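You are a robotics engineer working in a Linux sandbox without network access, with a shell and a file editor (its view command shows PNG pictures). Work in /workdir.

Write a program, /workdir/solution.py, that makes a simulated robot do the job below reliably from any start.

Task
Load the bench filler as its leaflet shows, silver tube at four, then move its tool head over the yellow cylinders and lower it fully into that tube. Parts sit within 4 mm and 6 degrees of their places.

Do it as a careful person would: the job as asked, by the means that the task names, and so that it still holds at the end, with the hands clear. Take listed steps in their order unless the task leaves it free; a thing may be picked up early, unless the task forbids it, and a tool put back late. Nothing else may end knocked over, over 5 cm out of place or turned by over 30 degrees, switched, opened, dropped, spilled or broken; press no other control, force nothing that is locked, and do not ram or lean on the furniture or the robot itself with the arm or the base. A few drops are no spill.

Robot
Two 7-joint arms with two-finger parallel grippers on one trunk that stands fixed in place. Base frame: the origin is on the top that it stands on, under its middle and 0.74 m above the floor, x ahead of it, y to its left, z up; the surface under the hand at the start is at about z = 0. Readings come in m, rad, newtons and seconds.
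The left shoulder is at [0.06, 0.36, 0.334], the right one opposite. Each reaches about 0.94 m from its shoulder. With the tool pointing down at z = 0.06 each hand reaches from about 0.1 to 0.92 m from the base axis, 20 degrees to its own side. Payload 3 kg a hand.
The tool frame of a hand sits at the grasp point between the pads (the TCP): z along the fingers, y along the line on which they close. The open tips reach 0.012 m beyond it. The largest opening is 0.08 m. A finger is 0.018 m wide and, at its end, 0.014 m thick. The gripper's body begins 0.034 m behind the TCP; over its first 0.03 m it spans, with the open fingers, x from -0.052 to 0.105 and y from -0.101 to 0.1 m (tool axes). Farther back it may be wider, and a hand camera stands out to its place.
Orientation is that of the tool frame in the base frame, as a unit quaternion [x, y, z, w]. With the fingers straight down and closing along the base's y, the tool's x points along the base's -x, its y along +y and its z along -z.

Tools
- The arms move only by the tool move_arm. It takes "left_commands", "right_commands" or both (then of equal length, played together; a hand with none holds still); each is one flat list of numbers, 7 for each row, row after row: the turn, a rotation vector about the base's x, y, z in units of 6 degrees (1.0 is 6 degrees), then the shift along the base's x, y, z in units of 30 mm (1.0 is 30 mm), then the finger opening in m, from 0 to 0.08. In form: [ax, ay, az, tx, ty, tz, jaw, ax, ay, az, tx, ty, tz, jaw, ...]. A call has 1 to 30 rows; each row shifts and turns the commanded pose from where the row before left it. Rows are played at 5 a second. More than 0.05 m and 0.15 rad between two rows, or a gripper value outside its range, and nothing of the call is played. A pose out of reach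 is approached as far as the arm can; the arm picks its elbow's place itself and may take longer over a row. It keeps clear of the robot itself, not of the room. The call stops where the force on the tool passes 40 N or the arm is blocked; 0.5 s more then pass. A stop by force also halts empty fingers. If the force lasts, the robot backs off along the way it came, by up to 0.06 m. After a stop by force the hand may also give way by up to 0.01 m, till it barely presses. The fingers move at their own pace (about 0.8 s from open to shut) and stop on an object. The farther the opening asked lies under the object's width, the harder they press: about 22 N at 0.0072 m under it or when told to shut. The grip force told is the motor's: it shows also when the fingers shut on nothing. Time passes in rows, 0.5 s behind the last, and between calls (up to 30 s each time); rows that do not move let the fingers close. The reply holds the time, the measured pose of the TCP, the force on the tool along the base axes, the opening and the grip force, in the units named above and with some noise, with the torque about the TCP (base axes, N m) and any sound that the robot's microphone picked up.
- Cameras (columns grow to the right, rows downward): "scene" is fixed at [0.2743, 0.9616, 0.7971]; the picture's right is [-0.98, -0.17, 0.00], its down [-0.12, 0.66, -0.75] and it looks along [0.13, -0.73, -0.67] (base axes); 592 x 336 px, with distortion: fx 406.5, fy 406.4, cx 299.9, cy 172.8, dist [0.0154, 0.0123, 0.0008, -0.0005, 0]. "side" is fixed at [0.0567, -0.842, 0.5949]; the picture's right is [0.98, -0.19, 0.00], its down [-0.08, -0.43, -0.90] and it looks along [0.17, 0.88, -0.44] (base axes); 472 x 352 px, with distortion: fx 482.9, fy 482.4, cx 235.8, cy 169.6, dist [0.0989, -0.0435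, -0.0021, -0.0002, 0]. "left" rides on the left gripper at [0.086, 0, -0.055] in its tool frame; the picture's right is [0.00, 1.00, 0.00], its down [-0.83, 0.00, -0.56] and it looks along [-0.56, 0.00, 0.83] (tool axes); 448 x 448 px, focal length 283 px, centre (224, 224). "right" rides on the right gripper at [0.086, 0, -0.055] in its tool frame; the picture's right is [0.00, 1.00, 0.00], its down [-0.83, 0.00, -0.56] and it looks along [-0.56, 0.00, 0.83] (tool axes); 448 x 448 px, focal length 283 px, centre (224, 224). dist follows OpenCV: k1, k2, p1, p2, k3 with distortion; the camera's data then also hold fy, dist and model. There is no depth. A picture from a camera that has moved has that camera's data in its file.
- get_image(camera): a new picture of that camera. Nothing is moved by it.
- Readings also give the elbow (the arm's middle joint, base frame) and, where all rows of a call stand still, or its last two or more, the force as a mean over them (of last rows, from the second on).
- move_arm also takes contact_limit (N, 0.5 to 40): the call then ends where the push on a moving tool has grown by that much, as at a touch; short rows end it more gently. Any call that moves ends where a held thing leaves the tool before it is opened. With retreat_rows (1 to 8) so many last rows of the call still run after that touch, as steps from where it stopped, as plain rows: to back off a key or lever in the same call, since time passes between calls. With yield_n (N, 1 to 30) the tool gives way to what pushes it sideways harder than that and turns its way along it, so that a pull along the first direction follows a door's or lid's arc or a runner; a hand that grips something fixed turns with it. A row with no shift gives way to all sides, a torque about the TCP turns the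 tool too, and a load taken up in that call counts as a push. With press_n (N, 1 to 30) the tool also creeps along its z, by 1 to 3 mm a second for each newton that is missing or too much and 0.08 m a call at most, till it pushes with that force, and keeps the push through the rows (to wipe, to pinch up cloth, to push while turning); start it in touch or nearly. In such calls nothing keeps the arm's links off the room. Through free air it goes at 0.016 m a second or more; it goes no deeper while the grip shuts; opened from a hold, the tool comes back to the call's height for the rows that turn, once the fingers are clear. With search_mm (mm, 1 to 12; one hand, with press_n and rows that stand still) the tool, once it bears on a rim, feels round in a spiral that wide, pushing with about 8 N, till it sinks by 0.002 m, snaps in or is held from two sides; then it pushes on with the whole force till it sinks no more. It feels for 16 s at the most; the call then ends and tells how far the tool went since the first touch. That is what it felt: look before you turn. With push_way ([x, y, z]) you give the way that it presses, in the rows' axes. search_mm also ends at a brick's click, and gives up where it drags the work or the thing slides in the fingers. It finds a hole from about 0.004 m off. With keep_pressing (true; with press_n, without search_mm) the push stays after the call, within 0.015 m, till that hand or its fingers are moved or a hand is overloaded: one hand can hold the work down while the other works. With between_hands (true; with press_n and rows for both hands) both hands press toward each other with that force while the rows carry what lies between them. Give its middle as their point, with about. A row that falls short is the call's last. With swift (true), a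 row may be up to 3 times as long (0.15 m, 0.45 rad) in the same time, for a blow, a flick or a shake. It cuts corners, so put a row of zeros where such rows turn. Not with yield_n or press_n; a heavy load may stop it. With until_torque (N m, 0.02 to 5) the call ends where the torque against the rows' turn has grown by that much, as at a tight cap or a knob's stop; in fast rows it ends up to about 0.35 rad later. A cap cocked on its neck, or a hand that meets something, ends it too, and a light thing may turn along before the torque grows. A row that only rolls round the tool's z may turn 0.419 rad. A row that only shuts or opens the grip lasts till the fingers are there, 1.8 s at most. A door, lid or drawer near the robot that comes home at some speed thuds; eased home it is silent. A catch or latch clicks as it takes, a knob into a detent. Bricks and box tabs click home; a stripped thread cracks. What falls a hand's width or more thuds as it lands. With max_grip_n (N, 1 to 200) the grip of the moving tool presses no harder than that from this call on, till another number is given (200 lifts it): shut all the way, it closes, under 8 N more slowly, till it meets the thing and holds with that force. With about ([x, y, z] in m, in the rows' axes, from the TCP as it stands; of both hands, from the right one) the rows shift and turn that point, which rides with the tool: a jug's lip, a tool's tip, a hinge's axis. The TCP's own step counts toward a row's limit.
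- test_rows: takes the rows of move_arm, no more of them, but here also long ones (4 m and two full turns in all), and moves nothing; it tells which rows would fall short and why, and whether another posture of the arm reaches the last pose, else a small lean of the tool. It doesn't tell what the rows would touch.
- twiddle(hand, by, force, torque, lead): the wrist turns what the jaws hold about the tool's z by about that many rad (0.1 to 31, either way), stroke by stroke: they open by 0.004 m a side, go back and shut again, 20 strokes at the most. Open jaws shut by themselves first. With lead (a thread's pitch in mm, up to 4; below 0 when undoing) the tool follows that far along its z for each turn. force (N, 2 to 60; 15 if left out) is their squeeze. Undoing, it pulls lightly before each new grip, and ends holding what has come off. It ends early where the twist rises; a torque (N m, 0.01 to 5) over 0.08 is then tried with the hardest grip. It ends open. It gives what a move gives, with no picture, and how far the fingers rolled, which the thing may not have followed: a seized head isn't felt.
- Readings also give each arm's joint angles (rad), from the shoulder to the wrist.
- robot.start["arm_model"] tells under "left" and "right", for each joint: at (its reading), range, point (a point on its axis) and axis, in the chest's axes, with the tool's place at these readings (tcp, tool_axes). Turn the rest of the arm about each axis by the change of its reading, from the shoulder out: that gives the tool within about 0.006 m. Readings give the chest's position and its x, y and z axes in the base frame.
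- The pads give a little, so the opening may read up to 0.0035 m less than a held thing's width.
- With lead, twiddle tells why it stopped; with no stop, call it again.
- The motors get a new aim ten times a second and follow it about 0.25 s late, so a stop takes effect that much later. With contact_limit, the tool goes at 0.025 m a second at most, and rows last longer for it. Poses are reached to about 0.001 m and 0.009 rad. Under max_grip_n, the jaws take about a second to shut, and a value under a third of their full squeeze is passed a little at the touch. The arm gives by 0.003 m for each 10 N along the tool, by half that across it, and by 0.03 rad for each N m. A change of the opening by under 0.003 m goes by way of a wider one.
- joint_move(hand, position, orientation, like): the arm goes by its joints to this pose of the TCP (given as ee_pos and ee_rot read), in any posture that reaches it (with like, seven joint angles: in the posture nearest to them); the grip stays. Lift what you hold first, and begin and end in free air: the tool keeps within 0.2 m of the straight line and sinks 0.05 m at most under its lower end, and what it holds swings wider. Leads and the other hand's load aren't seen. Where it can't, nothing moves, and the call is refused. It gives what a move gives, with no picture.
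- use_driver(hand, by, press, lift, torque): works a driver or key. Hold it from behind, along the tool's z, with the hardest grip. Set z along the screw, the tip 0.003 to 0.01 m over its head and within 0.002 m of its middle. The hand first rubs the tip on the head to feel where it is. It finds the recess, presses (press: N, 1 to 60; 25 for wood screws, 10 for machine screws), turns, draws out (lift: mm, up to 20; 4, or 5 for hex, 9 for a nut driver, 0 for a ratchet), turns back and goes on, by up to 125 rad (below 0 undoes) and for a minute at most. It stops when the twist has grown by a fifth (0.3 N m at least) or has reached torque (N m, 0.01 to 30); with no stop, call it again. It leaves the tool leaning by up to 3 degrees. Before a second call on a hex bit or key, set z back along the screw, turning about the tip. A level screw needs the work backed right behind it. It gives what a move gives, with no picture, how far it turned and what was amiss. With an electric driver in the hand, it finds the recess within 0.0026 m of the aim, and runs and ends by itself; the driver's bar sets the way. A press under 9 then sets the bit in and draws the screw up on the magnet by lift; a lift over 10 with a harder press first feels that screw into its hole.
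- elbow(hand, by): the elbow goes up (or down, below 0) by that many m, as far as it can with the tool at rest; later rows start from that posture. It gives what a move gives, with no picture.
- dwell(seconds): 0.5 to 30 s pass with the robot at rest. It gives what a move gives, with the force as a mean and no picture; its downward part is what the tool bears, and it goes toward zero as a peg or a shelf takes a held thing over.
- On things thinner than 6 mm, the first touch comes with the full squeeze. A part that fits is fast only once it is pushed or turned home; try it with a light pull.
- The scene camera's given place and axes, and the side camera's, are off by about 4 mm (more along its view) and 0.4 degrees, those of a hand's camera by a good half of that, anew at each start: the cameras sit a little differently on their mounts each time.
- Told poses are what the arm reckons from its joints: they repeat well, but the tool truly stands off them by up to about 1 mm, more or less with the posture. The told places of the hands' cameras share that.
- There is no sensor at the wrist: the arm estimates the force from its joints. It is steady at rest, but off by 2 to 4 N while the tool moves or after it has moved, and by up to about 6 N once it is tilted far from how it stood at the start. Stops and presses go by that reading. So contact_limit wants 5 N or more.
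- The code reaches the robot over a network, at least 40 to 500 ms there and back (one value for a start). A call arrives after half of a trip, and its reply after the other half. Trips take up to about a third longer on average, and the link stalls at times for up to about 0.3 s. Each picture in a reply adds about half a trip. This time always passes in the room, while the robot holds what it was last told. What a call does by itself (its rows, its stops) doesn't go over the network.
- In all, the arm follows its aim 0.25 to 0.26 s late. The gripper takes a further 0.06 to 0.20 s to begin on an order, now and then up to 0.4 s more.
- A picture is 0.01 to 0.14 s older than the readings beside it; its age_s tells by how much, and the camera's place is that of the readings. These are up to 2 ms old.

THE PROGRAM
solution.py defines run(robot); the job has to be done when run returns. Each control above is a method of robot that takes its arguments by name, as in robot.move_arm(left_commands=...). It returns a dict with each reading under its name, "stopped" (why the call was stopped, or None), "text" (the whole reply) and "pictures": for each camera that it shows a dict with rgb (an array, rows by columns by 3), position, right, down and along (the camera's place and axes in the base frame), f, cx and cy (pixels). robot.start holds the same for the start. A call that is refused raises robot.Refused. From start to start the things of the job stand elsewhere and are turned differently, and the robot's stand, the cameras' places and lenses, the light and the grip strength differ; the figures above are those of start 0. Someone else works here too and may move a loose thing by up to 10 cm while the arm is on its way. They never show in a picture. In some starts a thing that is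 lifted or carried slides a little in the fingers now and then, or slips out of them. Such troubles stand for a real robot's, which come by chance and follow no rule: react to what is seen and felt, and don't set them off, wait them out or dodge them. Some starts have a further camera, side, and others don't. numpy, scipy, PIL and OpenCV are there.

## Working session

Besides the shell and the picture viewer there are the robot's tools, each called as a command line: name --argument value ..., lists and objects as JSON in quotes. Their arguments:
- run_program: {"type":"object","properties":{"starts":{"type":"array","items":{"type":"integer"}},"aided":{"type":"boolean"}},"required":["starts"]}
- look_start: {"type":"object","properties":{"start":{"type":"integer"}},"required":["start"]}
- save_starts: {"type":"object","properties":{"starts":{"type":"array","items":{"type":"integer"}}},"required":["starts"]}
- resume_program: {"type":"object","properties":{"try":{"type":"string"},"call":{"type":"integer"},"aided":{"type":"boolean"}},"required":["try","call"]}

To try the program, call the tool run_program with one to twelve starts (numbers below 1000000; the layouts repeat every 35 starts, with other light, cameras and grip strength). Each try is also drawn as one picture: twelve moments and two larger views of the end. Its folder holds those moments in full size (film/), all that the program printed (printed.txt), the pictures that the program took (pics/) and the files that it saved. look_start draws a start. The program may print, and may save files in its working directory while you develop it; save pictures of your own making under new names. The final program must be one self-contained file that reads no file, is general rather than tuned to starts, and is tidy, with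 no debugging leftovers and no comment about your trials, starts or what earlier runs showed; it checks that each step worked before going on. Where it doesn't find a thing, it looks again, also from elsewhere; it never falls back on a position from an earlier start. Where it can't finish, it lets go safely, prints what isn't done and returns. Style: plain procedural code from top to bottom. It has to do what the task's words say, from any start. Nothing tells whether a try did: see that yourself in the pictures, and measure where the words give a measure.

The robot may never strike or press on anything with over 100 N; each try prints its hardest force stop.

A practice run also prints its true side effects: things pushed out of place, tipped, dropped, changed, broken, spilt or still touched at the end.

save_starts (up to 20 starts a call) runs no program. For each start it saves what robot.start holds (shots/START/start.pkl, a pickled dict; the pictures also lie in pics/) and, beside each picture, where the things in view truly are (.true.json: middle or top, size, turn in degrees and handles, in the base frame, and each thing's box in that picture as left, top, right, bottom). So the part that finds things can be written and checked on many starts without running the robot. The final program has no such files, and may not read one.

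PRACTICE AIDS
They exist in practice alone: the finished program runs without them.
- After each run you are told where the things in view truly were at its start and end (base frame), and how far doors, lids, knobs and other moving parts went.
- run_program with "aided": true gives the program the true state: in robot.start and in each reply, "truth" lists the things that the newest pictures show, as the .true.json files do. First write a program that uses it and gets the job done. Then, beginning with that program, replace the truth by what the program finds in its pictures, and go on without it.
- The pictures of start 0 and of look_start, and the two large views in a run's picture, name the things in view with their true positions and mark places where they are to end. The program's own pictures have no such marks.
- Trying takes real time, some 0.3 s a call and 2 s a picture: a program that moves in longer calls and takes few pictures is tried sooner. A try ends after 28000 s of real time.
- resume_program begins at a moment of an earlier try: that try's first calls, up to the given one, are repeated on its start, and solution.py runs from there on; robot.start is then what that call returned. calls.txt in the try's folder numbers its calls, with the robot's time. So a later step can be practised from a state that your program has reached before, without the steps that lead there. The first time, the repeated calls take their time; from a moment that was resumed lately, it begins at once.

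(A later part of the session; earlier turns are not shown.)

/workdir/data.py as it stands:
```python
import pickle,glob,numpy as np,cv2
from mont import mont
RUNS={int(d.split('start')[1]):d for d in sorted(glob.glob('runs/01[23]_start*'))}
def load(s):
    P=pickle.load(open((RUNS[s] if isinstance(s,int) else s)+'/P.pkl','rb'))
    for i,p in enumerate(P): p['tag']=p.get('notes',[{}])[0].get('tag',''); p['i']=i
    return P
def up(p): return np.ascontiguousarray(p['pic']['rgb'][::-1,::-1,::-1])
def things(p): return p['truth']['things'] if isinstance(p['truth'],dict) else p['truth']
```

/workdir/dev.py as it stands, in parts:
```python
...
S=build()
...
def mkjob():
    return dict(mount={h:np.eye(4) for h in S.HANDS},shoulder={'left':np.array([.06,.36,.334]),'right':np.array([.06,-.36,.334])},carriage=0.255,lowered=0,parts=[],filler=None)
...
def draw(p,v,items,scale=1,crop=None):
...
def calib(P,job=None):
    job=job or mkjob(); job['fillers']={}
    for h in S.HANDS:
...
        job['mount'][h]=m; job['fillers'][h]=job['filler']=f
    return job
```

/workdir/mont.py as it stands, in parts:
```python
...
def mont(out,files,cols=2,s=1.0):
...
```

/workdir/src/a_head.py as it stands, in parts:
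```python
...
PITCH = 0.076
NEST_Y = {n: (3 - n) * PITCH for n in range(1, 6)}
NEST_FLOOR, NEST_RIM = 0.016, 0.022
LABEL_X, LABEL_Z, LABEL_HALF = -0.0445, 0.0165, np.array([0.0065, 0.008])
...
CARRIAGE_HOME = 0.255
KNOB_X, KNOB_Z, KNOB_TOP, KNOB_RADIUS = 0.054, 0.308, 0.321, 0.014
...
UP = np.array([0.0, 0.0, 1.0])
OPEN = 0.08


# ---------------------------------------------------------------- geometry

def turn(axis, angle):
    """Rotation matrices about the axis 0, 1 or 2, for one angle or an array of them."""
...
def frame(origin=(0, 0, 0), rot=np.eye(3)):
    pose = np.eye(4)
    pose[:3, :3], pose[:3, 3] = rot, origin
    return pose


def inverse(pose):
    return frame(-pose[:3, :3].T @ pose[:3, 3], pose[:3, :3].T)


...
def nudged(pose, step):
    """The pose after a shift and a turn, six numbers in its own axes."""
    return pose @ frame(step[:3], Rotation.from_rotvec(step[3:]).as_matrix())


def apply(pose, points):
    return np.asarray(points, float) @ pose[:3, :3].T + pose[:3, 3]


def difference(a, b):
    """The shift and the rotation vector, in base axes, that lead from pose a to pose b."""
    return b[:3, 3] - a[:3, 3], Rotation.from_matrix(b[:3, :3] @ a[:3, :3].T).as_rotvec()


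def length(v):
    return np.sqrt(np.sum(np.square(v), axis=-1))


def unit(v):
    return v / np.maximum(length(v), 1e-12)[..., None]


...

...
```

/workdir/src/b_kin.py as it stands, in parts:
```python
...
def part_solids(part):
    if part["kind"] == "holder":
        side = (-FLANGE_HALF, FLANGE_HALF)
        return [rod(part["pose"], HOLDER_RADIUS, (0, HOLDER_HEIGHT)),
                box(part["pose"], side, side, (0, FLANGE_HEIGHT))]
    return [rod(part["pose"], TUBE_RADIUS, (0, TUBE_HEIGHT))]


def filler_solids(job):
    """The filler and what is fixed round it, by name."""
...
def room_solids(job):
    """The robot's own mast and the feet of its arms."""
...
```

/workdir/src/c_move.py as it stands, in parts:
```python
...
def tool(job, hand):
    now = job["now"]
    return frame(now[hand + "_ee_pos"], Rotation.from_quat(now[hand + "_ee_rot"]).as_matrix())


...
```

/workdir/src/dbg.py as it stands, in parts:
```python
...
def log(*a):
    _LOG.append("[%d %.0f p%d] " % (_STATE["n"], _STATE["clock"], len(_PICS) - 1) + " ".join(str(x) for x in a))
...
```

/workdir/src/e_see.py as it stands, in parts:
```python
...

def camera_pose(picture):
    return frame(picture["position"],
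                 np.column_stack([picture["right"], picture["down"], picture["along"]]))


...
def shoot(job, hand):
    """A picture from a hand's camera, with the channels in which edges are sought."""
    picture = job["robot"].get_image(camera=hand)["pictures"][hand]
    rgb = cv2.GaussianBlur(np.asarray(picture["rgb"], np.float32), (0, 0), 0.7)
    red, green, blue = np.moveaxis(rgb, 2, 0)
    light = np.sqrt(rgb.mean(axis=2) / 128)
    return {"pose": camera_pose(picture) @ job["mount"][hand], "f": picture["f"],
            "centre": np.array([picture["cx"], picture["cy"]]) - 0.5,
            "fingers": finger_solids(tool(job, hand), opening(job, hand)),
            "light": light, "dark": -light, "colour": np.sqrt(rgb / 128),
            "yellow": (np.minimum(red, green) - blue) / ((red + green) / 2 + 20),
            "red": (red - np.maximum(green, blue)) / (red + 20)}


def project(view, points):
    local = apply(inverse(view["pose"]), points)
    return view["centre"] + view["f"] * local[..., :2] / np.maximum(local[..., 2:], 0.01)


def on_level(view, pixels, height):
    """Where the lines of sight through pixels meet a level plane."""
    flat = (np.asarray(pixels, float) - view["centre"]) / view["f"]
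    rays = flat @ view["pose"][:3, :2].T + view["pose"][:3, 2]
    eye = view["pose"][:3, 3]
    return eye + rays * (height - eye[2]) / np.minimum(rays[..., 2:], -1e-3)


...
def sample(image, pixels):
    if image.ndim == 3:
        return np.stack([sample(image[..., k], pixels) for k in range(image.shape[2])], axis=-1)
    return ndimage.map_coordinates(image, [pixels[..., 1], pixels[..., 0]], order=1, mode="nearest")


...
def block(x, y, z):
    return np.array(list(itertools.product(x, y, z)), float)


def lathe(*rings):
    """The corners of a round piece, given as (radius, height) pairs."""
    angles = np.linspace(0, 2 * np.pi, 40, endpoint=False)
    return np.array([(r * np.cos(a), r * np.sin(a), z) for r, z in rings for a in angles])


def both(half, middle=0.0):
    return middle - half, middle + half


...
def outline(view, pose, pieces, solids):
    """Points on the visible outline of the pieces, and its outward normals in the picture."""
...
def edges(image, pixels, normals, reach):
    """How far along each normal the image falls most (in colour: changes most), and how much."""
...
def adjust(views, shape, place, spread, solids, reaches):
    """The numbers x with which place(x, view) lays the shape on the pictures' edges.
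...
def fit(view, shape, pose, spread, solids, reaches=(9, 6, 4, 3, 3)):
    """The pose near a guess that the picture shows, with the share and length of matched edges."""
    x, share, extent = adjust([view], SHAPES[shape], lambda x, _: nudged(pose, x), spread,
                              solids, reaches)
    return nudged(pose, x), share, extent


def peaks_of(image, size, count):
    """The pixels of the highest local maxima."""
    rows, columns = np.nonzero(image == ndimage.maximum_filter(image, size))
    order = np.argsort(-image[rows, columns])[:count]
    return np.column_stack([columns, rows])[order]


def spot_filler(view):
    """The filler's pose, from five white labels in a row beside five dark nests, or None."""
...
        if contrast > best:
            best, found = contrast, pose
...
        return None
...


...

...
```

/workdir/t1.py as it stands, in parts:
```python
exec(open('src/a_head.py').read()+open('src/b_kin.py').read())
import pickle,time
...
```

```bash
cd /workdir && python - <<'EOF'
s=open('src/e_see.py').read()
old=s[s.index('def spot_filler'):]
new='''def spot_filler(view):
    """The filler's pose, from five white labels in a row beside five dark nests, or None."""
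    blur = 0.0035 * view["f"] / (view["pose"][2, 3] - LABEL_Z)
    light = cv2.GaussianBlur(view["light"], (0, 0), blur)
    peaks = peaks_of(light - cv2.GaussianBlur(light, (0, 0), 2 * blur), int(4 * blur), 250)
    spots = on_level(view, peaks, LABEL_Z)
    black = np.vstack([LABELS + by for by in ((-LABEL_X, 0, 0), (0, -0.022, 0), (0, 0.022, 0))])
    best, found = 1.05, None
    for a, b in spots[np.argwhere(np.abs(length(spots[:, None] - spots) - 4 * PITCH) < 0.018)]:
        pose = frame((a + b) / 2, turn(2, np.arctan2(b[0] - a[0], a[1] - b[1]))) @ frame(-LABELS[2])
        stretch = [1, length(a - b) / (4 * PITCH), 1]
        contrast = (sample(light, project(view, apply(pose, LABELS * stretch))).min()
                    / sample(light, project(view, apply(pose, black * stretch))).max())
        if contrast > best:
            best, found = contrast, pose
    if found is None:
        return None
    spread = [0.005, 0.005, 0.01, 0.02, 1e-4, 0.03]
    found, share, _ = fit(view, "labels", found, spread, [], (2 * blur, 2 * blur, 3, 3))
    log("filler contrast %.2f share %.2f" % (best, share))  #DBG
    return found if share > 0.7 else None


def fit_mount(sightings):
    """How a camera truly sits on its hand, and the filler's pose, from (view, filler) pairs."""
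    def misses(x):
        pixels = [project({**view, "pose": nudged(view["pose"], x[:6])},
                          apply(nudged(start, x[6:]), LABELS)) - project(view, apply(seen, LABELS))
                  for view, seen in sightings]
        return np.append(np.ravel(pixels) / 0.4, x / spread)

    start = upright(sightings[0][1], 0.0)
    spread = np.repeat([0.002, 0.004, 0.003, 0.02, 0.0006, 0.001, 0.05], [2, 1, 3, 2, 1, 2, 1])
    x = least_squares(misses, np.zeros(12), x_scale=spread, loss="soft_l1").x
    log("mount", (1000 * x[:3]).round(1), np.degrees(x[3:6]).round(2), "rms %.2f" % (0.4 * misses(x)[:-12].std()), nudged(start, x[6:])[:3, 3])  #DBG
    return nudged(np.eye(4), x[:6]), nudged(start, x[6:])


'''
open('src/e_see.py','w').write(s.replace(old,new))
s=open('src/a_head.py').read()
s=s.replace('CARRIAGE_HOME =','LABELS = np.array([(LABEL_X, y, LABEL_Z) for y in NEST_Y.values()])\nCARRIAGE_HOME =')
s=s.rstrip('\n')+'''


def upright(pose, height):
    """The pose stood straight at a height, with its place and heading kept."""
    return frame((*pose[:2, 3], height), turn(2, np.arctan2(pose[1, 0], pose[0, 0])))


'''
open('src/a_head.py','w').write(s)
s=open('dev.py').read()
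s=s.replace("m,f,share=S.fit_mount(F,[view(job,p) for p in P if p['tag']=='cal' and p['cam']==h])","V=[view(job,p) for p in P if p['tag']=='cal' and p['cam']==h]; m,f=S.fit_mount([(v,f) for v in V for f in [S.spot_filler(v)] if f is not None])").replace(" F=S.spot_filler(view(job,P[0]));","")
open('dev.py','w').write(s)
EOF
cat > t3.py <<'EOF'
from dev import *
for s in sorted(RUNS):
    P=load(s); L=[]; S.log=lambda *a:L.append(' '.join(map(str,a)).replace('filler contrast ','').replace(' share ','/'))
    S.spot_filler(view(mkjob(),P[0])); job=calib(P); print(s,' '.join(L))
EOF
python t3.py; python - <<'EOF'
import sys; sys.path.insert(0,'/workdir')
import os; os.chdir('/workdir')
from dev import *
ims=[]
for s in (0,7):
    P=load(s); job=calib(P)
    for p in [P[1],P[3],P[4]]:
        v=view(job,p); F=job['fillers']['left']
        X,Y=np.meshgrid(np.arange(0.05,-0.065,-0.0003),np.arange(0.21,-0.21,-0.0003),indexing='ij')
        uv=S.project(v,S.apply(F,np.stack([X,Y,0*X+0.022],-1))).astype(np.float32)
        I=cv2.remap(p['pic']['rgb'][...,::-1].copy(),uv[...,0],uv[...,1],cv2.INTER_CUBIC)
        for n in range(-2,3):
            for a in (-1,1):
                for b in (-1,1): cv2.circle(I,(int(round((0.21-n*0.076-a*0.029)/0.0003)),int(round((0.05-b*0.029)/0.0003))),2,(0,0,255),-1)
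        ims.append(I)
mont('v/a.png',ims[:3],1,1)
EOF
```

```text
0 1.52/0.99 1.48/1.00 1.54/1.00 1.55/1.00 1.48/1.00 mount [3.1 0.2 1.1] [-0.02 -0.02  0.04] rms 0.10 [ 0.3602  0.145  -0.    ] 1.55/1.00 1.57/1.00 1.51/1.00 1.08/0.41 mount [0.2 1.9 2.3] [-0.02  0.07 -0.01] rms 0.04 [ 0.3594  0.146  -0.    ]
1 1.68/1.00 1.28/1.00 1.56/1.00 1.40/1.00 1.51/1.00 mount [1.6 1.3 1.3] [-0.01 -0.26  0.01] rms 0.11 [ 0.3611  0.1944 -0.0002] 1.34/1.00 1.63/1.00 1.58/1.00 mount [ 1.7  2.1 -0.4] [0.07 0.17 0.01] rms 0.08 [ 0.3601  0.1951 -0.0002]
2 1.61/0.99 1.34/1.00 1.55/1.00 1.59/1.00 1.57/1.00 mount [-4.   0.5 -2.9] [-0.06 -0.04  0.04] rms 0.11 [ 0.3614  0.1953 -0.0009] 1.27/1.00 1.54/1.00 1.54/1.00 1.37/1.00 mount [-1.3  2.2  1.5] [ 0.01  0.06 -0.07] rms 0.19 [ 0.3609  0.1954 -0.0022]
4 1.62/1.00 1.52/1.00 1.68/1.00 1.32/1.00 1.55/1.00 mount [2.1 0.2 2. ] [-0.11  0.11  0.04] rms 0.07 [ 0.3598  0.1952 -0.0001] 1.54/1.00 1.55/1.00 1.47/1.00 mount [1.5 0.5 1.7] [ 0.01  0.26 -0.01] rms 0.07 [ 0.3599  0.1942 -0.0001]
5 1.59/1.00 1.27/1.00 1.49/1.00 1.47/1.00 1.50/1.00 mount [ 0.4 -3.1  2.2] [0.25 0.11 0.05] rms 0.18 [ 0.3604  0.1965 -0.0012] 1.25/1.00 1.45/1.00 1.41/1.00 1.09/1.00 mount [-1.1  0.3  7.8] [ 0.22  0.18 -0.09] rms 0.15 [ 0.36    0.1961 -0.0003]
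6 1.55/1.00 1.25/1.00 1.52/1.00 1.50/1.00 mount [-0.5 -1.2  0.1] [ 0.04 -0.02  0.  ] rms 0.06 [0.3603 0.0949 0.    ] 1.31/1.00 1.51/1.00 1.48/1.00 1.11/1.00 mount [-0.5  1.   2.8] [ 0.11 -0.3  -0.  ] rms 0.11 [ 0.3607  0.0954 -0.0002]
7 1.64/1.00 1.38/1.00 1.60/1.00 1.38/1.00 1.55/1.00 mount [-1.8  0.1  5.7] [0.07 0.08 0.03] rms 0.07 [ 0.3608  0.1949 -0.0003] 1.31/1.00 1.50/1.00 1.49/1.00 1.39/1.00 mount [ 0.8  0.3 -3.1] [ 0.06 -0.02 -0.04] rms 0.12 [ 0.361   0.1959 -0.001 ]
8 1.59/1.00 1.47/1.00 1.63/1.00 1.47/1.00 1.49/1.00 mount [1.  1.  2.2] [0.01 0.13 0.02] rms 0.19 [ 0.361   0.1947 -0.0006] 1.50/1.00 1.62/1.00 1.48/1.00 mount [0.5 0.5 1.5] [0.16 0.09 0.  ] rms 0.06 [ 0.3605  0.1956 -0.    ]
9 1.59/1.00 1.33/1.00 1.59/1.00 1.37/1.00 1.58/1.00 mount [-0.2  0.5  0.9] [-0.28 -0.16  0.  ] rms 0.07 [ 0.3607  0.1938 -0.    ] 1.34/1.00 1.51/1.00 1.48/1.00 1.29/1.00 mount [-2.3 -0.8  2. ] [ 0.25  0.35 -0.31] rms 0.48 [ 0.3605  0.1961 -0.0032]
10 1.67/1.00 1.45/1.00 1.62/1.00 1.57/1.00 1.56/1.00 mount [ 1.5  0.7 -6.6] [ 0.32 -0.09  0.04] rms 0.09 [ 0.3594  0.2442 -0.0004] 1.41/1.00 1.61/1.00 1.52/1.00 mount [-1.3  2.6 -5.1] [-0.15  0.11  0.02] rms 0.11 [ 0.3595  0.2439 -0.0001]
11 1.65/1.00 1.42/1.00 1.61/1.00 1.54/1.00 1.57/1.00 mount [ 1.5  1.  -1. ] [0.06 0.2  0.01] rms 0.12 [ 0.3594  0.1954 -0.0006] 1.44/1.00 1.56/1.00 1.54/1.00 1.44/1.00 mount [-1.6 -1.   2.3] [-0.02 -0.1  -0.05] rms 0.07 [0.3609 0.1939 0.0001]
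12 1.72/0.98 1.61/1.00 1.64/1.00 1.68/1.00 1.51/1.00 mount [-0.1  1.8 -0.3] [0.18 0.04 0.03] rms 0.08 [ 0.3601  0.1453 -0.0003] 1.61/1.00 1.68/1.00 1.66/1.00 mount [0.9 0.8 3.7] [-0.09  0.23 -0.  ] rms 0.07 [ 0.3589  0.1443 -0.    ]
```

View /workdir/v/a.png

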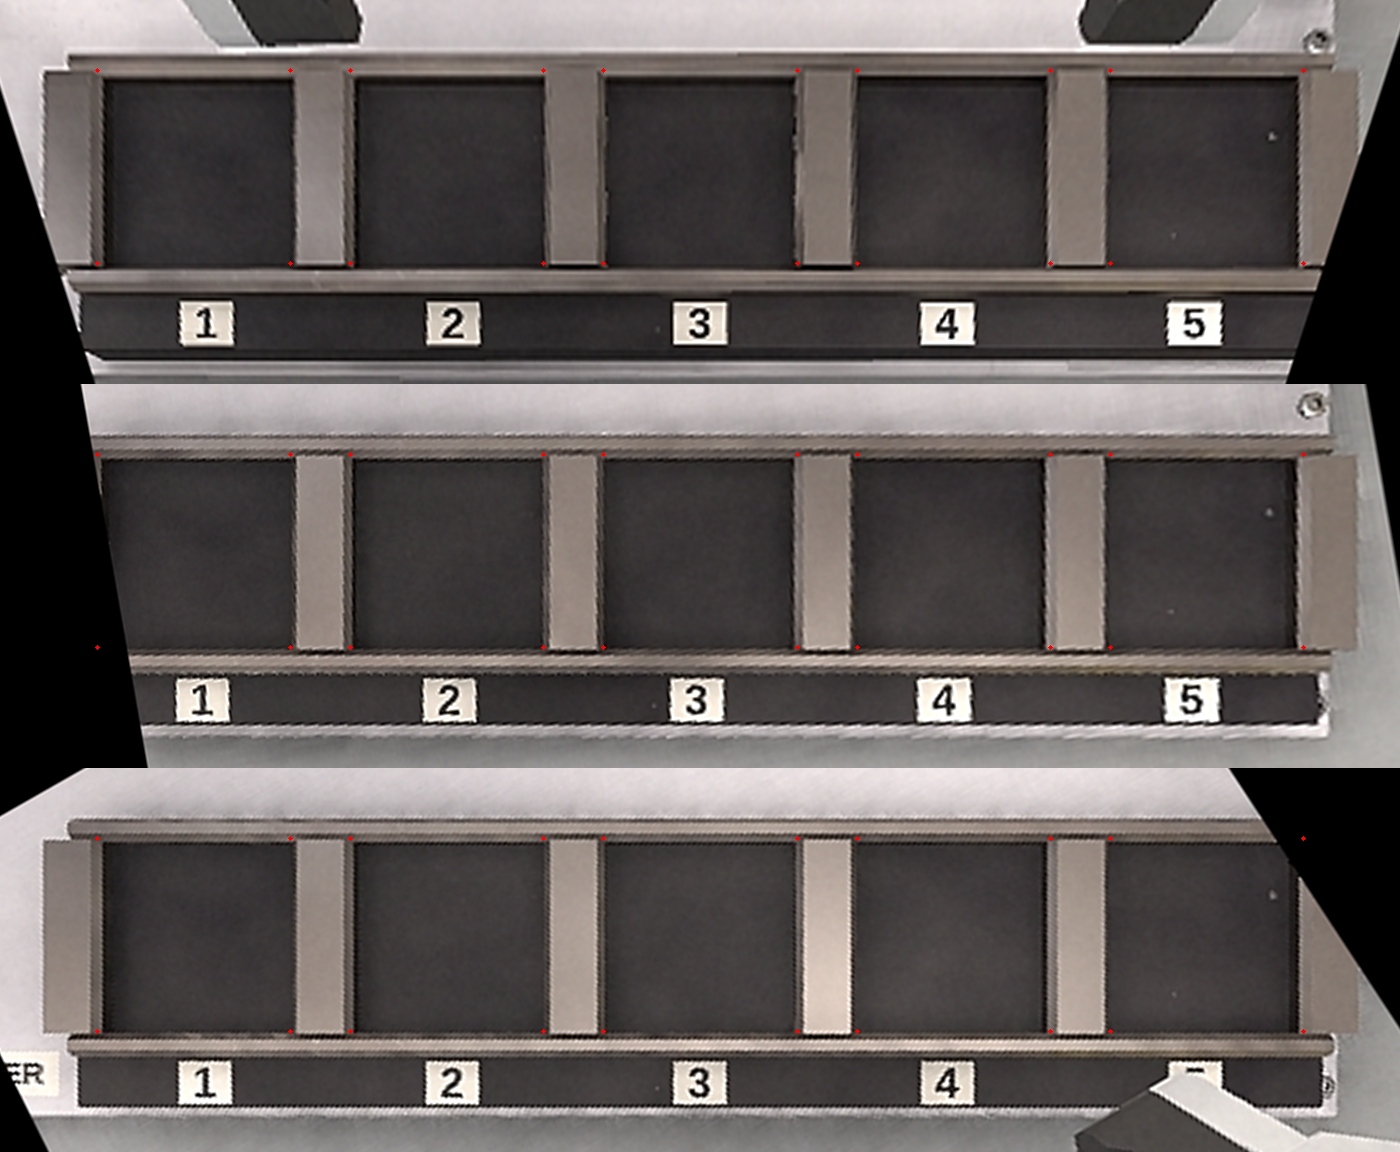

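```bash
cd /workdir && sed -i 's/, x_scale=spread, loss="soft_l1").x/, x_scale=spread).x/' src/e_see.py && cat > t4.py <<'EOF'
from dev import *
for s in (0,2,9,5):
    P=load(s); job=mkjob(); out=[]
    C={}
    for p in P:
        job['now']=p['now']; C[p['i']]=S.inverse(S.tool(job,p['cam']))@S.camera_pose(p['pic'])
    M=np.median([c[:3,3] for c in C.values()],0)
    print(s,M,'age',P[0]['pic']['age_s'],P[5]['pic']['age_s'],[(p['tag'][:4],round(1000*float(S.length(C[p['i']][:3,3]-M)),1)) for p in P[:22]])
print(P[3]['now']['left_ee_pos'],P[3]['now']['left_ee_rot'],P[3]['pic']['position'].tolist(),P[3]['pic']['along'].tolist()); print(C[12])
P=load(9); job=calib(P)
for p in P[1:11]:
    v=view(job,p); f=S.spot_filler(v)
    if f is not None: print(p['cam'],(S.project(v,S.apply(f,S.LABELS))-S.project(v,S.apply(job['fillers'][p['cam']],S.LABELS)))[[0,2,4]].ravel().round(1), p['now'][p['cam']+'_joint angles'])
EOF
python t4.py
```

```text
0 [ 0.0856  0.0001 -0.0541] age 0.038 0.037 [('surv', 0.9), ('cal', 0.6), ('cal', 0.6), ('cal', 1.7), ('cal', 1.0), ('cal', 0.9), ('cal', 1.2), ('cal', 0.9), ('cal', 0.9), ('surv', 1.1), ('surv', 0.7), ('hove', 0.9), ('hove', 0.7), ('shut', 1.1), ('over', 1.1), ('down', 1.0), ('left', 1.1), ('hove', 1.6), ('shut', 1.1), ('over', 0.7), ('down', 1.1), ('left', 0.4)]
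2 [ 0.0851  0.     -0.054 ] age 0.015 0.025 [('surv', 0.8), ('cal', 0.6), ('cal', 1.1), ('cal', 1.0), ('cal', 1.2), ('cal', 1.1), ('cal', 1.4), ('cal', 1.1), ('cal', 1.3), ('surv', 1.2), ('surv', 0.9), ('hove', 0.9), ('shut', 0.8), ('over', 1.4), ('down', 1.3), ('left', 1.3), ('hove', 1.6), ('shut', 1.1), ('over', 1.6), ('down', 1.4), ('left', 1.4), ('hove', 1.3)]
9 [ 0.0855 -0.0001 -0.0539] age 0.043 0.027 [('surv', 0.8), ('cal', 0.6), ('cal', 0.8), ('cal', 0.8), ('cal', 0.8), ('cal', 0.8), ('cal', 0.7), ('cal', 0.6), ('cal', 0.7), ('surv', 0.4), ('surv', 0.8), ('hove', 0.8), ('shut', 0.6), ('over', 0.8), ('down', 1.2), ('left', 0.9), ('hove', 1.1), ('shut', 0.8), ('over', 1.0), ('down', 1.0), ('left', 0.7), ('hove', 0.7)]
5 [ 0.0856  0.0004 -0.0539] age 0.049 0.056 [('surv', 0.6), ('cal', 0.7), ('cal', 0.5), ('cal', 0.8), ('cal', 1.2), ('cal', 0.7), ('cal', 1.2), ('cal', 1.0), ('cal', 1.6), ('surv', 1.4), ('surv', 0.6), ('hove', 0.8), ('shut', 0.7), ('over', 1.3), ('down', 1.6), ('left', 1.5), ('hove', 1.6), ('shut', 1.0), ('over', 1.7), ('down', 1.5), ('left', 1.7), ('hove', 0.9)]
[0.3153, 0.1926, 0.1696] [0.633, 0.754, 0.113, -0.134] [0.3044, 0.254, 0.2497] [0.0454, -0.2393, -0.9699]
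[[-0.0014 -0.827  -0.5622  0.0849]
 [ 0.9999 -0.0003 -0.0021  0.0006]
 [ 0.0015 -0.5622  0.827  -0.0536]
 [ 0.      0.      0.      1.    ]]
left [ 0.  -0.  -0.  -0.  -0.1 -0. ] [-0.339, -0.737, 1.072, 2.909, 0.867, 1.045, -0.059]
left [ 0.1 -0.1  0.1 -0.1  0.  -0.1] [-0.208, -0.71, 0.702, 2.503, 0.225, 1.621, -0.548]
left [-0.   0.   0.   0.2  0.1  0. ] [-0.019, -0.379, 0.764, 2.831, 0.042, 0.86, -0.757]
left [ 0.1 -0.  -0.1 -0.   0.   0. ] [-0.323, -0.621, 0.981, 2.89, -2.346, -0.262, -0.061]
right [ 1.  -0.3  0.4 -0.4  0.7 -0.6] [0.826, 0.424, 0.337, 1.953, 0.021, 0.862, 1.131]
right [-0.9  0.5 -0.6  0.4 -0.3  0.3] [0.838, 0.456, 0.339, 1.389, 0.016, 1.723, 0.386]
right [-0.9 -0.3 -0.7 -0.2 -0.5 -0.2] [0.953, 0.702, 0.295, 1.449, -0.265, 1.459, -0.08]
right [0.6 0.5 0.3 0.5 0.4 0.3] [0.983, 0.473, 0.314, 1.873, -0.677, 1.035, -0.925]
right [-0.7 -0.5 -0.5 -0.6 -0.4 -0.7] [0.653, -0.145, 0.447, 1.976, 0.075, 1.73, 0.028]
```

```bash
cd /workdir && cat > t4.py <<'EOF'
from dev import *
import pickle
for s in sorted(RUNS):
    P=load(s); job=mkjob(); d=pickle.load(open(f'shots/{s}/start.pkl','rb'))
    for h in S.HANDS:
        job['now']=d; C0=S.inverse(S.tool(job,h))@S.camera_pose(d['pictures'][h])
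        D=[];W=[]
        for p in P:
            if p['cam']!=h: continue
            job['now']=p['now']; D.append(1000*(p['pic']['position']-S.apply(S.tool(job,h),(0.086,0,-0.055)))); W.append(np.degrees(S.difference(S.tool(job,h)@C0,S.camera_pose(p['pic']))[1]))
        D=np.array(D); print(s,h,C0[:3,3],D.mean(0).round(2),D.std(0).round(2),np.mean(W,0).round(2),np.std(W,0).round(2))
        if s==9 and h=='right':
            for p,x,w in list(zip([p for p in P if p['cam']==h],D,W))[:14]: print('    ',p['tag'],x.round(1),w.round(2),p['now'][h+'_ee_pos'])
EOF
python t4.py
```

```text
0 left [ 0.0857  0.0009 -0.0541] [-0.13  0.64 -0.83] [0.37 0.32 0.29] [0.02 0.06 0.04] [0.09 0.07 0.09]
0 right [ 0.0866  0.0005 -0.0539] [-0.66  0.43 -1.48] [0.16 0.37 0.25] [0.01 0.07 0.05] [0.09 0.06 0.05]
1 left [ 0.0849 -0.0007 -0.0541] [ 0.65 -0.76 -0.88] [0.35 0.32 0.26] [0.03 0.05 0.06] [0.09 0.1  0.07]
1 right [ 0.0846 -0.0002 -0.0532] [ 1.09 -0.02 -1.72] [0.39 0.25 0.25] [ 0.03  0.05 -0.02] [0.08 0.06 0.06]
2 left [ 0.0844 -0.0003 -0.0541] [ 0.97 -0.31 -0.87] [0.37 0.28 0.24] [0.04 0.03 0.05] [0.06 0.08 0.07]
2 right [ 0.0848  0.0009 -0.0533] [ 0.82  0.63 -1.82] [0.27 0.28 0.21] [0.04 0.02 0.03] [0.07 0.07 0.06]
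4 left [ 0.0864 -0.0001 -0.0542] [-0.82 -0.09 -0.83] [0.36 0.32 0.33] [-0.01 -0.03  0.08] [0.07 0.08 0.06]
4 right [ 0.0861 -0.0008 -0.0537] [-0.44 -0.53 -1.6 ] [0.3  0.28 0.25] [-0.05 -0.03 -0.03] [0.06 0.07 0.09]
5 left [ 0.0856  0.0009 -0.0539] [-0.02  0.85 -0.88] [0.34 0.27 0.24] [ 0.03 -0.09 -0.02] [0.06 0.08 0.05]
5 right [ 0.0864  0.0007 -0.0533] [-0.69  0.63 -1.69] [0.31 0.26 0.23] [-0.03 -0.1  -0.01] [0.08 0.15 0.06]
6 left [ 0.0855 -0.0006 -0.0542] [ 0.09 -0.63 -0.73] [0.39 0.29 0.27] [0.08 0.02 0.02] [0.1  0.07 0.06]
6 right [ 0.0852 -0.0005 -0.0538] [ 0.51 -0.24 -1.37] [0.24 0.2  0.2 ] [ 0.11  0.02 -0.02] [0.1  0.09 0.07]
7 left [ 0.0848 -0.0002 -0.054 ] [ 1.   -0.19 -0.97] [0.36 0.37 0.28] [0.03 0.06 0.02] [0.08 0.07 0.1 ]
7 right [ 0.0851  0.0008 -0.0535] [ 0.8   0.83 -1.79] [0.29 0.18 0.23] [ 0.    0.05 -0.01] [0.08 0.06 0.09]
8 left [ 0.0848 -0.0001 -0.054 ] [ 0.56 -0.43 -0.84] [0.34 0.31 0.22] [-0.01  0.05 -0.04] [0.1  0.09 0.06]
8 right [ 0.0849  0.0001 -0.0534] [ 0.81  0.29 -1.53] [0.3  0.23 0.21] [ 0.04  0.07 -0.06] [0.08 0.09 0.05]
9 left [ 0.0856 -0.0006 -0.0542] [-0.19 -0.69 -0.79] [0.31 0.3  0.23] [-0.04 -0.   -0.02] [0.06 0.05 0.05]
9 right [ 0.0853 -0.0007 -0.0537] [ 0.31 -0.61 -1.44] [0.25 0.2  0.17] [-0.05  0.    0.03] [0.05 0.04 0.06]
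     cal [ 0.7 -0.8 -1.2] [0.05 0.1  0.18] [0.2909, 0.1961, 0.1679]
     cal [ 0.5 -0.4 -1.7] [-0.05 -0.04  0.05] [0.3066, 0.1864, 0.3461]
     cal [ 0.4 -0.4 -1.3] [ 0.04 -0.04 -0.07] [0.3172, 0.2108, 0.1684]
     cal [ 0.1 -0.5 -1.4] [-0.04 -0.06 -0.  ] [0.301, 0.2027, 0.1685]
     survey [ 0.2 -0.3 -1.4] [-0.08  0.13  0.11] [0.2364, 0.028, 0.4089]
     survey [ 0.6 -0.5 -1.6] [-0.03  0.03  0.11] [0.3079, -0.1627, 0.4088]
     hover holder [ 0.8 -0.4 -1.3] [-0.12  0.01  0.04] [0.2818, -0.0821, 0.1031]
     shut holder [ 0.4 -0.5 -1.5] [-0.06 -0.03  0.04] [0.2823, -0.082, 0.0579]
     over holder [ 0.2 -0.6 -1.6] [-0.05  0.02 -0.05] [0.3608, 0.347, 0.0936]
     down holder [ 0.4 -0.9 -1.6] [-0.03 -0.   -0.  ] [0.3576, 0.3479, 0.0794]
     left holder [-0.  -0.8 -1.3] [-0.05 -0.04  0.01] [0.3573, 0.3481, 0.1192]
     hover holder [ 0.6 -0.7 -1.5] [-0.08 -0.    0.08] [0.4293, -0.0797, 0.103]
     shut holder [ 0.1 -0.6 -1.7] [-0.03  0.01 -0.  ] [0.4303, -0.0796, 0.0576]
     over holder [ 0.2 -0.7 -1.8] [-0.02 -0.    0.11] [0.3582, 0.2731, 0.0939]
10 left [ 0.0865  0.0002 -0.0541] [-0.83 -0.12 -1.04] [0.3  0.31 0.22] [-0.03 -0.04  0.02] [0.11 0.09 0.06]
10 right [ 0.0864 -0.0004 -0.0533] [-0.57 -0.76 -1.82] [0.27 0.25 0.22] [-0.13  0.01  0.06] [0.12 0.1  0.06]
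11 left [ 0.0866 -0.0001 -0.0541] [-0.8  -0.11 -0.97] [0.43 0.27 0.26] [0.06 0.03 0.01] [0.07 0.06 0.1 ]
11 right [ 0.0866 -0.0002 -0.0531] [-0.58 -0.51 -1.67] [0.27 0.35 0.22] [ 0.05 -0.01  0.01] [0.08 0.09 0.15]
12 left [ 0.0863  0.0006 -0.054 ] [-0.92  0.49 -0.95] [0.32 0.26 0.23] [-0.06 -0.15 -0.02] [0.11 0.13 0.05]
12 right [ 0.0864 -0.0005 -0.0533] [-0.82 -0.24 -1.74] [0.36 0.18 0.24] [-0.1  -0.02 -0.01] [0.09 0.15 0.08]
```

```bash
cd /workdir && python - <<'EOF'
s=open('src/e_see.py').read()
s=s.replace('''def camera_pose(picture):
    return frame(picture["position"],
                 np.column_stack([picture["right"], picture["down"], picture["along"]]))
''','''def camera_pose(job, hand, picture):
    """A hand camera's pose as it is told, but tied to the place that is read for the tool."""
    axes = np.column_stack([picture["right"], picture["down"], picture["along"]])
    return frame(tool(job, hand)[:3, 3] + axes @ CAMERA[:3, :3].T @ CAMERA[:3, 3], axes)
''').replace('camera_pose(picture) @','camera_pose(job, hand, picture) @')
open('src/e_see.py','w').write(s)
s=open('src/a_head.py').read()
s=s.replace('OPEN = 0.08\n','''OPEN = 0.08
CAMERA = np.array([[0, -0.8275, -0.5615, 0.086], [1, 0, 0, 0], [0, -0.5615, 0.8275, -0.055],
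                   [0, 0, 0, 1]])
''')
open('src/a_head.py','w').write(s)
EOF
cat > t4.py <<'EOF'
from dev import *
A=[];job=mkjob()
PP={s:load(s) for s in sorted(RUNS)}
for P in PP.values():
    for p in P: job['now']=p['now']; A.append(S.tool(job,p['cam'])[:3,:3].T@p['pic']['along'])
print(np.mean(A,0))
tied=S.camera_pose
told=lambda job,hand,p:S.frame(p['position'],np.column_stack([p['right'],p['down'],p['along']]))
for name,f in (('told',told),('tied',tied)):
    S.camera_pose=f; E=[];RM=[];LE=[]
    for s,P in PP.items():
        L=[]; S.log=lambda *a:L.append(a); job=calib(P)
        y0=[t for t in things(P[0]) if 'carriage' in t['name']][0]['centre'][1]
        E+=[1000*(job['fillers'][h][:3,3]-[.36,y0-.255,0]) for h in S.HANDS]; RM+=[float(a[3][4:]) for a in L if a[0]=='mount']
        for p in P:
            if p['tag'] in('left holder','over holder','over tube','left tube'):
                v=view(job,p); F=job['filler']=job['fillers'][p['cam']]
                sol=[b for n,b in S.filler_solids(job).items() if n!='tray']
                for t in things(p):
                    if 'yellow cyl' in t['name'] or 'tube' in t['name']: sol+=S.part_solids(dict(kind='tube' if 'tube' in t['name'] else 'holder',pose=S.frame([*t['centre'][:2],t['foot_top_z'][0]],S.turn(2,np.radians(t['yaw'])))))
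                G,sh,ex=S.fit(v,'labels',F,[.002,.002,1e-5,1e-5,1e-5,1e-5],sol,(5,3,3))
                if sh>0.7 and ex>60: LE.append(1000*(G-F)[:2,3])
    print(name,'filler err mean',np.mean(E,0),'std',np.std(E,0),'rms',np.median(RM),np.round(RM,2),'local',len(LE),np.mean(LE,0),np.std(LE,0),np.abs(LE).max(0))
EOF
python t4.py
```

```text
[-0.5622  0.      0.827 ]
told filler err mean [ 0.2743  0.0651 -0.3251] std [0.6284 0.76   0.3832] rms 0.1 [0.1  0.04 0.11 0.08 0.13 0.24 0.07 0.08 0.2  0.16 0.06 0.11 0.08 0.13 0.19 0.06 0.08 0.53 0.1  0.1  0.12 0.07 0.08 0.08] local 130 [-0.0911 -0.1869] [0.5746 0.3672] [3.2601 1.0527]
tied filler err mean [ 0.3354  0.0973 -0.2107] std [0.4524 0.533  0.3594] rms 0.12 [0.14 0.05 0.12 0.13 0.09 0.2  0.13 0.09 0.21 0.1  0.06 0.08 0.21 0.09 0.17 0.05 0.14 0.47 0.12 0.06 0.25 0.12 0.06 0.07] local 130 [-0.1044 -0.0958] [0.575  0.4357] [3.2137 1.73  ]
```

```bash
cd /workdir && sed -i 's/0\.8275/0.827/g; s/0\.5615/0.5622/g' src/a_head.py && cat > t5.py <<'EOF'
from dev import *
from scipy.optimize import minimize
V=[]
for s in sorted(RUNS):
    P=load(s); job=calib(P)
    for p in P[1:5]:
        if p['pic']['position'][2]<0.3 and p['cam']=='left': V.append((view(job,p),job['fillers']['left']))
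def cost(pieces):
    c=[]
    for v,F in V:
        pts,n=S.outline(v,F,pieces,[]); o,k=S.edges(v['light']**2,S.project(v,S.apply(F,pts)),n,2.5); c.append(np.log1p((o/0.4)**2))
    return np.concatenate(c).mean()
lab=lambda x:[S.block(S.both(x[0]/1e3,x[2]/1e3),S.both(x[1]/1e3,y),[x[3]/1e3]) for y in S.NEST_Y.values()]
div=lambda x:[S.block(S.both(x[0]/1e3,x[2]/1e3),S.both(x[1]/1e3,y*S.PITCH),[x[3]/1e3]) for y in (-1.5,-.5,.5,1.5)]
for f,x0 in ((lab,[6.5,8,-44.5,16.5]),(div,[29,7,0,22])):
    r=minimize(lambda x:cost(f(x)),x0,method='Nelder-Mead',options=dict(initial_simplex=np.array(x0)+0.5*np.eye(5,4),xatol=0.03,fatol=1e-3)); print(r.x,r.fun)
EOF
python t5.py; python - <<'EOF'
import os,sys; os.chdir('/workdir'); sys.path.insert(0,'.')
from dev import *
ims=[]
for s,tag,k in ((0,'over holder',3),(0,'shut holder',4),(0,'over tube',1),(6,'over tube',3)):
    P=load(s); job=calib(P); p=[p for p in P if p['tag']==tag][k]; v=view(job,p); kind=tag.split()[1]
    t=min([t for t in things(p) if ('tube' if kind=='tube' else 'yellow cyl') in t['name']],key=lambda t:S.length(t['centre']-S.tool(job,p['cam'])[:3,3]))
    T=S.frame([*t['centre'][:2],t['foot_top_z'][0]],S.turn(2,np.radians(t['yaw'])))
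    G,sh,ex=S.fit(v,kind,T,[.003]*3+[.05]*3,[]); print(1000*(G-T)[:3,3],np.degrees(S.difference(T,G)[1]),sh,S.adjust.info['bias'])
    ims.append(draw(p,v,[(kind,G,[],(0,0,255))],3,(520 if kind=='holder' else 300,860)))
cv2.imwrite('v/a.png',np.hstack(ims))
EOF
```

```text
[  6.6235   8.2617 -44.5052  16.4434] 0.32302881466300565
[28.9162  7.2325 -0.4227 22.5623] 0.6919414094431591
[ 2.2659 -2.0165 -0.4343] [-3.5953 -4.7897 -1.5314] 0.7330519 -0.01633119041783935
[-0.0612 -0.3906  2.4318] [-0.6858  2.2234 -0.0231] 0.8492905 0.0508789769648741
[-0.5031 -0.808  -0.0576] [-0.4655 -0.0408  0.6509] 0.9184977 -0.2683996269996787
[0.5302 0.4072 1.091 ] [ 0.5733 -0.3384 -0.0043] 0.90666085 -0.2602491930771619
```

View /workdir/v/a.png

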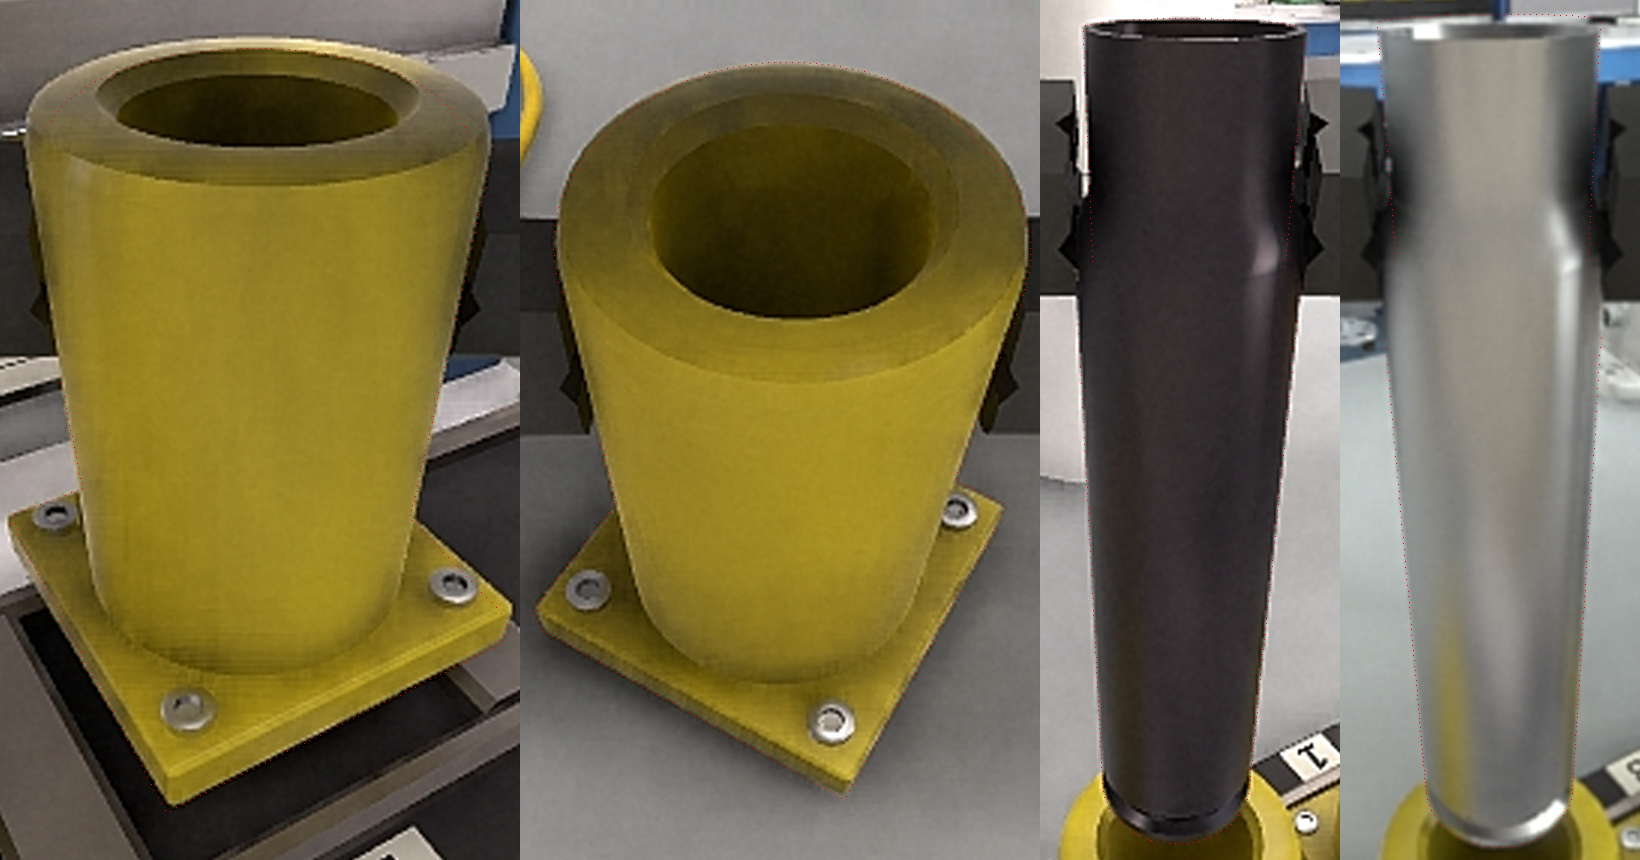

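```bash
cd /workdir && sed -i 's/LABEL_HALF = -0.0445, 0.0165/LABEL_HALF = -0.044, 0.0163/' src/a_head.py && cat >> dev.py <<'EOF'
def tpose(t):
    return S.frame([*t['centre'][:2],t['foot_top_z'][0]],S.turn(2,np.radians(t['yaw'])))
def kind_of(t): return 'tube' if 'tube' in t['name'] else 'holder' if 'yellow cyl' in t['name'] else None
def closest(job,p,kind):
    return min([t for t in things(p) if kind_of(t)==kind],key=lambda t:S.length(t['centre']-S.tool(job,p['cam'])[:3,3]+[0,0,.04]))
def tsolids(job,p,but=None):
    sol=list(S.filler_solids(job).values())+S.room_solids(job)
    for t in things(p):
        if kind_of(t) and t is not but and t['tilt']<20: sol+=S.part_solids(dict(kind=kind_of(t),pose=tpose(t)))
    return sol
EOF
cat > t6.py <<'EOF'
from dev import *
from scipy.optimize import least_squares
def sd(v,T,pieces,E):
    D=[]
    for c in pieces:
        px=S.project(v,S.apply(T,c)); o=cv2.convexHull(px.astype(np.float32),returnPoints=False)[:,0]; H=px[o]; n=S.unit(np.roll(H,-1,0)-H)[:,::-1]*[1,-1]
        D.append((E@n.T-(n*H).sum(1)).max(1))
    return np.min(D,0)
def holder(x):
    rb,rt,zs,r2,h,f,fh,c=np.array(x)/1e3
    return [np.vstack([S.block(S.both(f),S.both(f-c),(0,fh)),S.block(S.both(f-c),S.both(f),(0,fh))]),S.lathe((rb,fh),(rt,zs),(r2,h))]
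def tube(x):
    r0,z0,r,zs,zn,rn,h=np.array(x)/1e3
    return [S.lathe((r0,0),(r,z0),(r,zs),(rn,zn)),S.lathe((rn,zn),(rn,h))]
D={'holder':[],'tube':[]}
for s in sorted(RUNS):
    P=load(s); job=calib(P)
    for p in P:
        if p['tag'] in('hover holder','shut holder','shut tube','over tube'):
            kind=p['tag'].split()[1]; v=view(job,p); t=closest(job,p,kind)
            if t['tilt']<=1 and (p['i']+s)%2: D[kind].append((v,tpose(t),tsolids(job,p,t)))
for kind,f,x0,ch in (('holder',holder,[22.7,22.7,67.5,17,70,28,6,0.5],'yellow'),('tube',tube,[11.5,2,13,90,93,11,115],'colour')):
  V=D[kind][:50]; sig=np.array([.001,.001,.0004,.005,.005,.01])
  for it in range(2):
    S.SHAPES[kind][ch]=f(x0); obs=[]
    for v,T,sol in V:
        G,sh,ex=S.fit(v,kind,T,2*sig,sol); pts,n=S.outline(v,G,f(x0),sol); px=S.project(v,S.apply(G,pts)); o,k=S.edges(v[ch],px,n,4); obs.append((px+n*o[:,None])[k>0.1])
    m=len(x0); X=np.zeros((len(V),6)); x=np.append(x0,0.)
    for gn in range(5):
        A=np.eye(m+1)*0.5; b=np.zeros(m+1); keep=[]; RR=[]
        for (v,T,sol),E,y in zip(V,obs,X):
            z=np.concatenate([x,y]); F=lambda z:sd(v,S.nudged(T,z[m+1:]*sig),f(z[:m]),E)-z[m]
            r=F(z); J=np.array([(F(z+0.02*e)-r)/0.02 for e in np.eye(len(z))]).T; w=1/(1+(r/0.6)**2); H=J.T*w@J; g=J.T*w@r; RR.append(r)
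            H[m+1:,m+1:]+=np.eye(6)*2; g[m+1:]+=2*y; K=np.linalg.inv(H[m+1:,m+1:]); B=H[:m+1,m+1:]
            A+=H[:m+1,:m+1]-B@K@B.T; b+=g[:m+1]-B@K@g[m+1:]; keep.append((K,B,g[m+1:]))
        d=-np.linalg.solve(A,b); x+=d
        for y,(K,B,g) in zip(X,keep): y-=K@(g+B.T@d)
    x0=x[:m]; print(kind,len(V),x.round(2),np.median(np.abs(np.concatenate(RR))),(X*sig).mean(0)*1e3,(X*sig).std(0)*1e3)
EOF
time python t6.py
```

```text
holder 50 [23.28 22.45 68.06 19.89 69.74 27.64  7.18  0.72  0.72] 0.21884019857532166 [-0.1867 -0.0141  0.0574  0.1279  0.3059 -0.3114] [0.6931 0.6297 0.4133 3.1893 3.2702 4.6324]
holder 50 [23.41 22.66 67.88 21.56 69.01 27.85  7.19  0.88  0.36] 0.21710881015320638 [-0.1899 -0.0098  0.0508  0.0617  0.1682 -0.2758] [0.7046 0.6425 0.3991 2.8998 3.4398 4.652 ]
tube 50 [ 11.5    0.22  12.84  90.26  93.72  10.9  114.92  -0.16] 0.25340875552953634 [-0.0797 -0.2116 -0.0002  0.0145  1.677   0.1122] [0.5622 0.5377 0.4896 3.7647 4.0768 0.4329]
tube 50 [ 11.5   -0.1   12.85  90.08  94.7   10.9  114.92  -0.2 ] 0.25056589181336614 [-0.0874 -0.1918  0.0008  0.0205  1.6373  0.047 ] [0.5387 0.5264 0.4906 3.843  4.039  0.4763]
real	0m56.169s
user	0m51.876s
sys	0m1.078s
```

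```bash
cd /workdir && python - <<'EOF'
s=open('t6.py').read()
s=s.replace("kind=p['tag'].split()[1]; v=view(job,p);","kind=p['tag'].split()[1]; v=view(job,p); c=v['colour']; v['yellow']=np.minimum(c[...,0],c[...,1])-c[...,2];").replace(",('tube',tube,[11.5,2,13,90,93,11,115],'colour')):",",):").replace('[22.7,22.7,67.5,17,70,28,6,0.5]','[23,23,68,20,70,28,7,0.8]').replace("'shut tube','over tube'","")
s+='''
E=[]
for v,T,sol in D['holder'][50:]:
    if S.length(v['pose'][:3,3]-T[:3,3])<0.155:
        G,sh,ex=S.fit(v,kind,T,[.004]*3+[.1]*3,sol); E.append([*1000*(G-T)[:3,3],*np.degrees(S.difference(T,G)[1]),sh])
print(len(E),np.mean(E,0),np.std(E,0))
'''
open('t7.py','w').write(s)
open('t8.py','w').write(s.replace("v['yellow']=np.minimum(c[...,0],c[...,1])-c[...,2];","").replace('range(2):\n    S.SH','range(2):\n    S.SH'))
EOF
python t7.py > /tmp/a.txt & python t8.py > /tmp/b.txt; wait; cat /tmp/a.txt /tmp/b.txt
```

```text
holder 50 [23.37 22.48 68.07 20.93 69.46 27.61  7.43  0.57  0.17] 0.19522868149690514 [-0.1789 -0.0213  0.0566  0.0301  0.4874 -0.2728] [0.6858 0.6116 0.3705 3.4747 3.0678 4.6123]
holder 50 [23.28 22.61 67.78 21.85 68.87 27.65  7.44  0.45  0.07] 0.19325150497100407 [-0.1878 -0.0217  0.0572  0.0979  0.4182 -0.4249] [0.6776 0.6112 0.3812 3.3228 3.2896 4.5333]
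4 [0.3912 0.7047 0.2331 0.2568 0.0664 0.0023 0.8426] [0.8126 0.4839 0.7882 1.0779 0.8357 0.3464 0.1811]
holder 50 [23.38 22.71 67.92 21.16 69.33 27.86  7.24  0.87  0.31] 0.21951931984574458 [-0.1792 -0.008   0.0512  0.172   0.3164 -0.246 ] [0.7041 0.6299 0.3879 3.0625 3.4106 4.7159]
holder 50 [23.38 22.88 67.56 22.04 68.8  28.    7.19  0.98  0.1 ] 0.20808570878085897 [-0.1873 -0.007   0.0459  0.2583  0.1793 -0.2684] [0.7064 0.6466 0.405  3.1209 3.7823 4.6502]
4 [0.5666 0.6624 0.398  0.6784 0.0519 0.1102 0.8758] [0.8377 0.4391 0.9727 1.271  1.0006 0.3344 0.0924]
```

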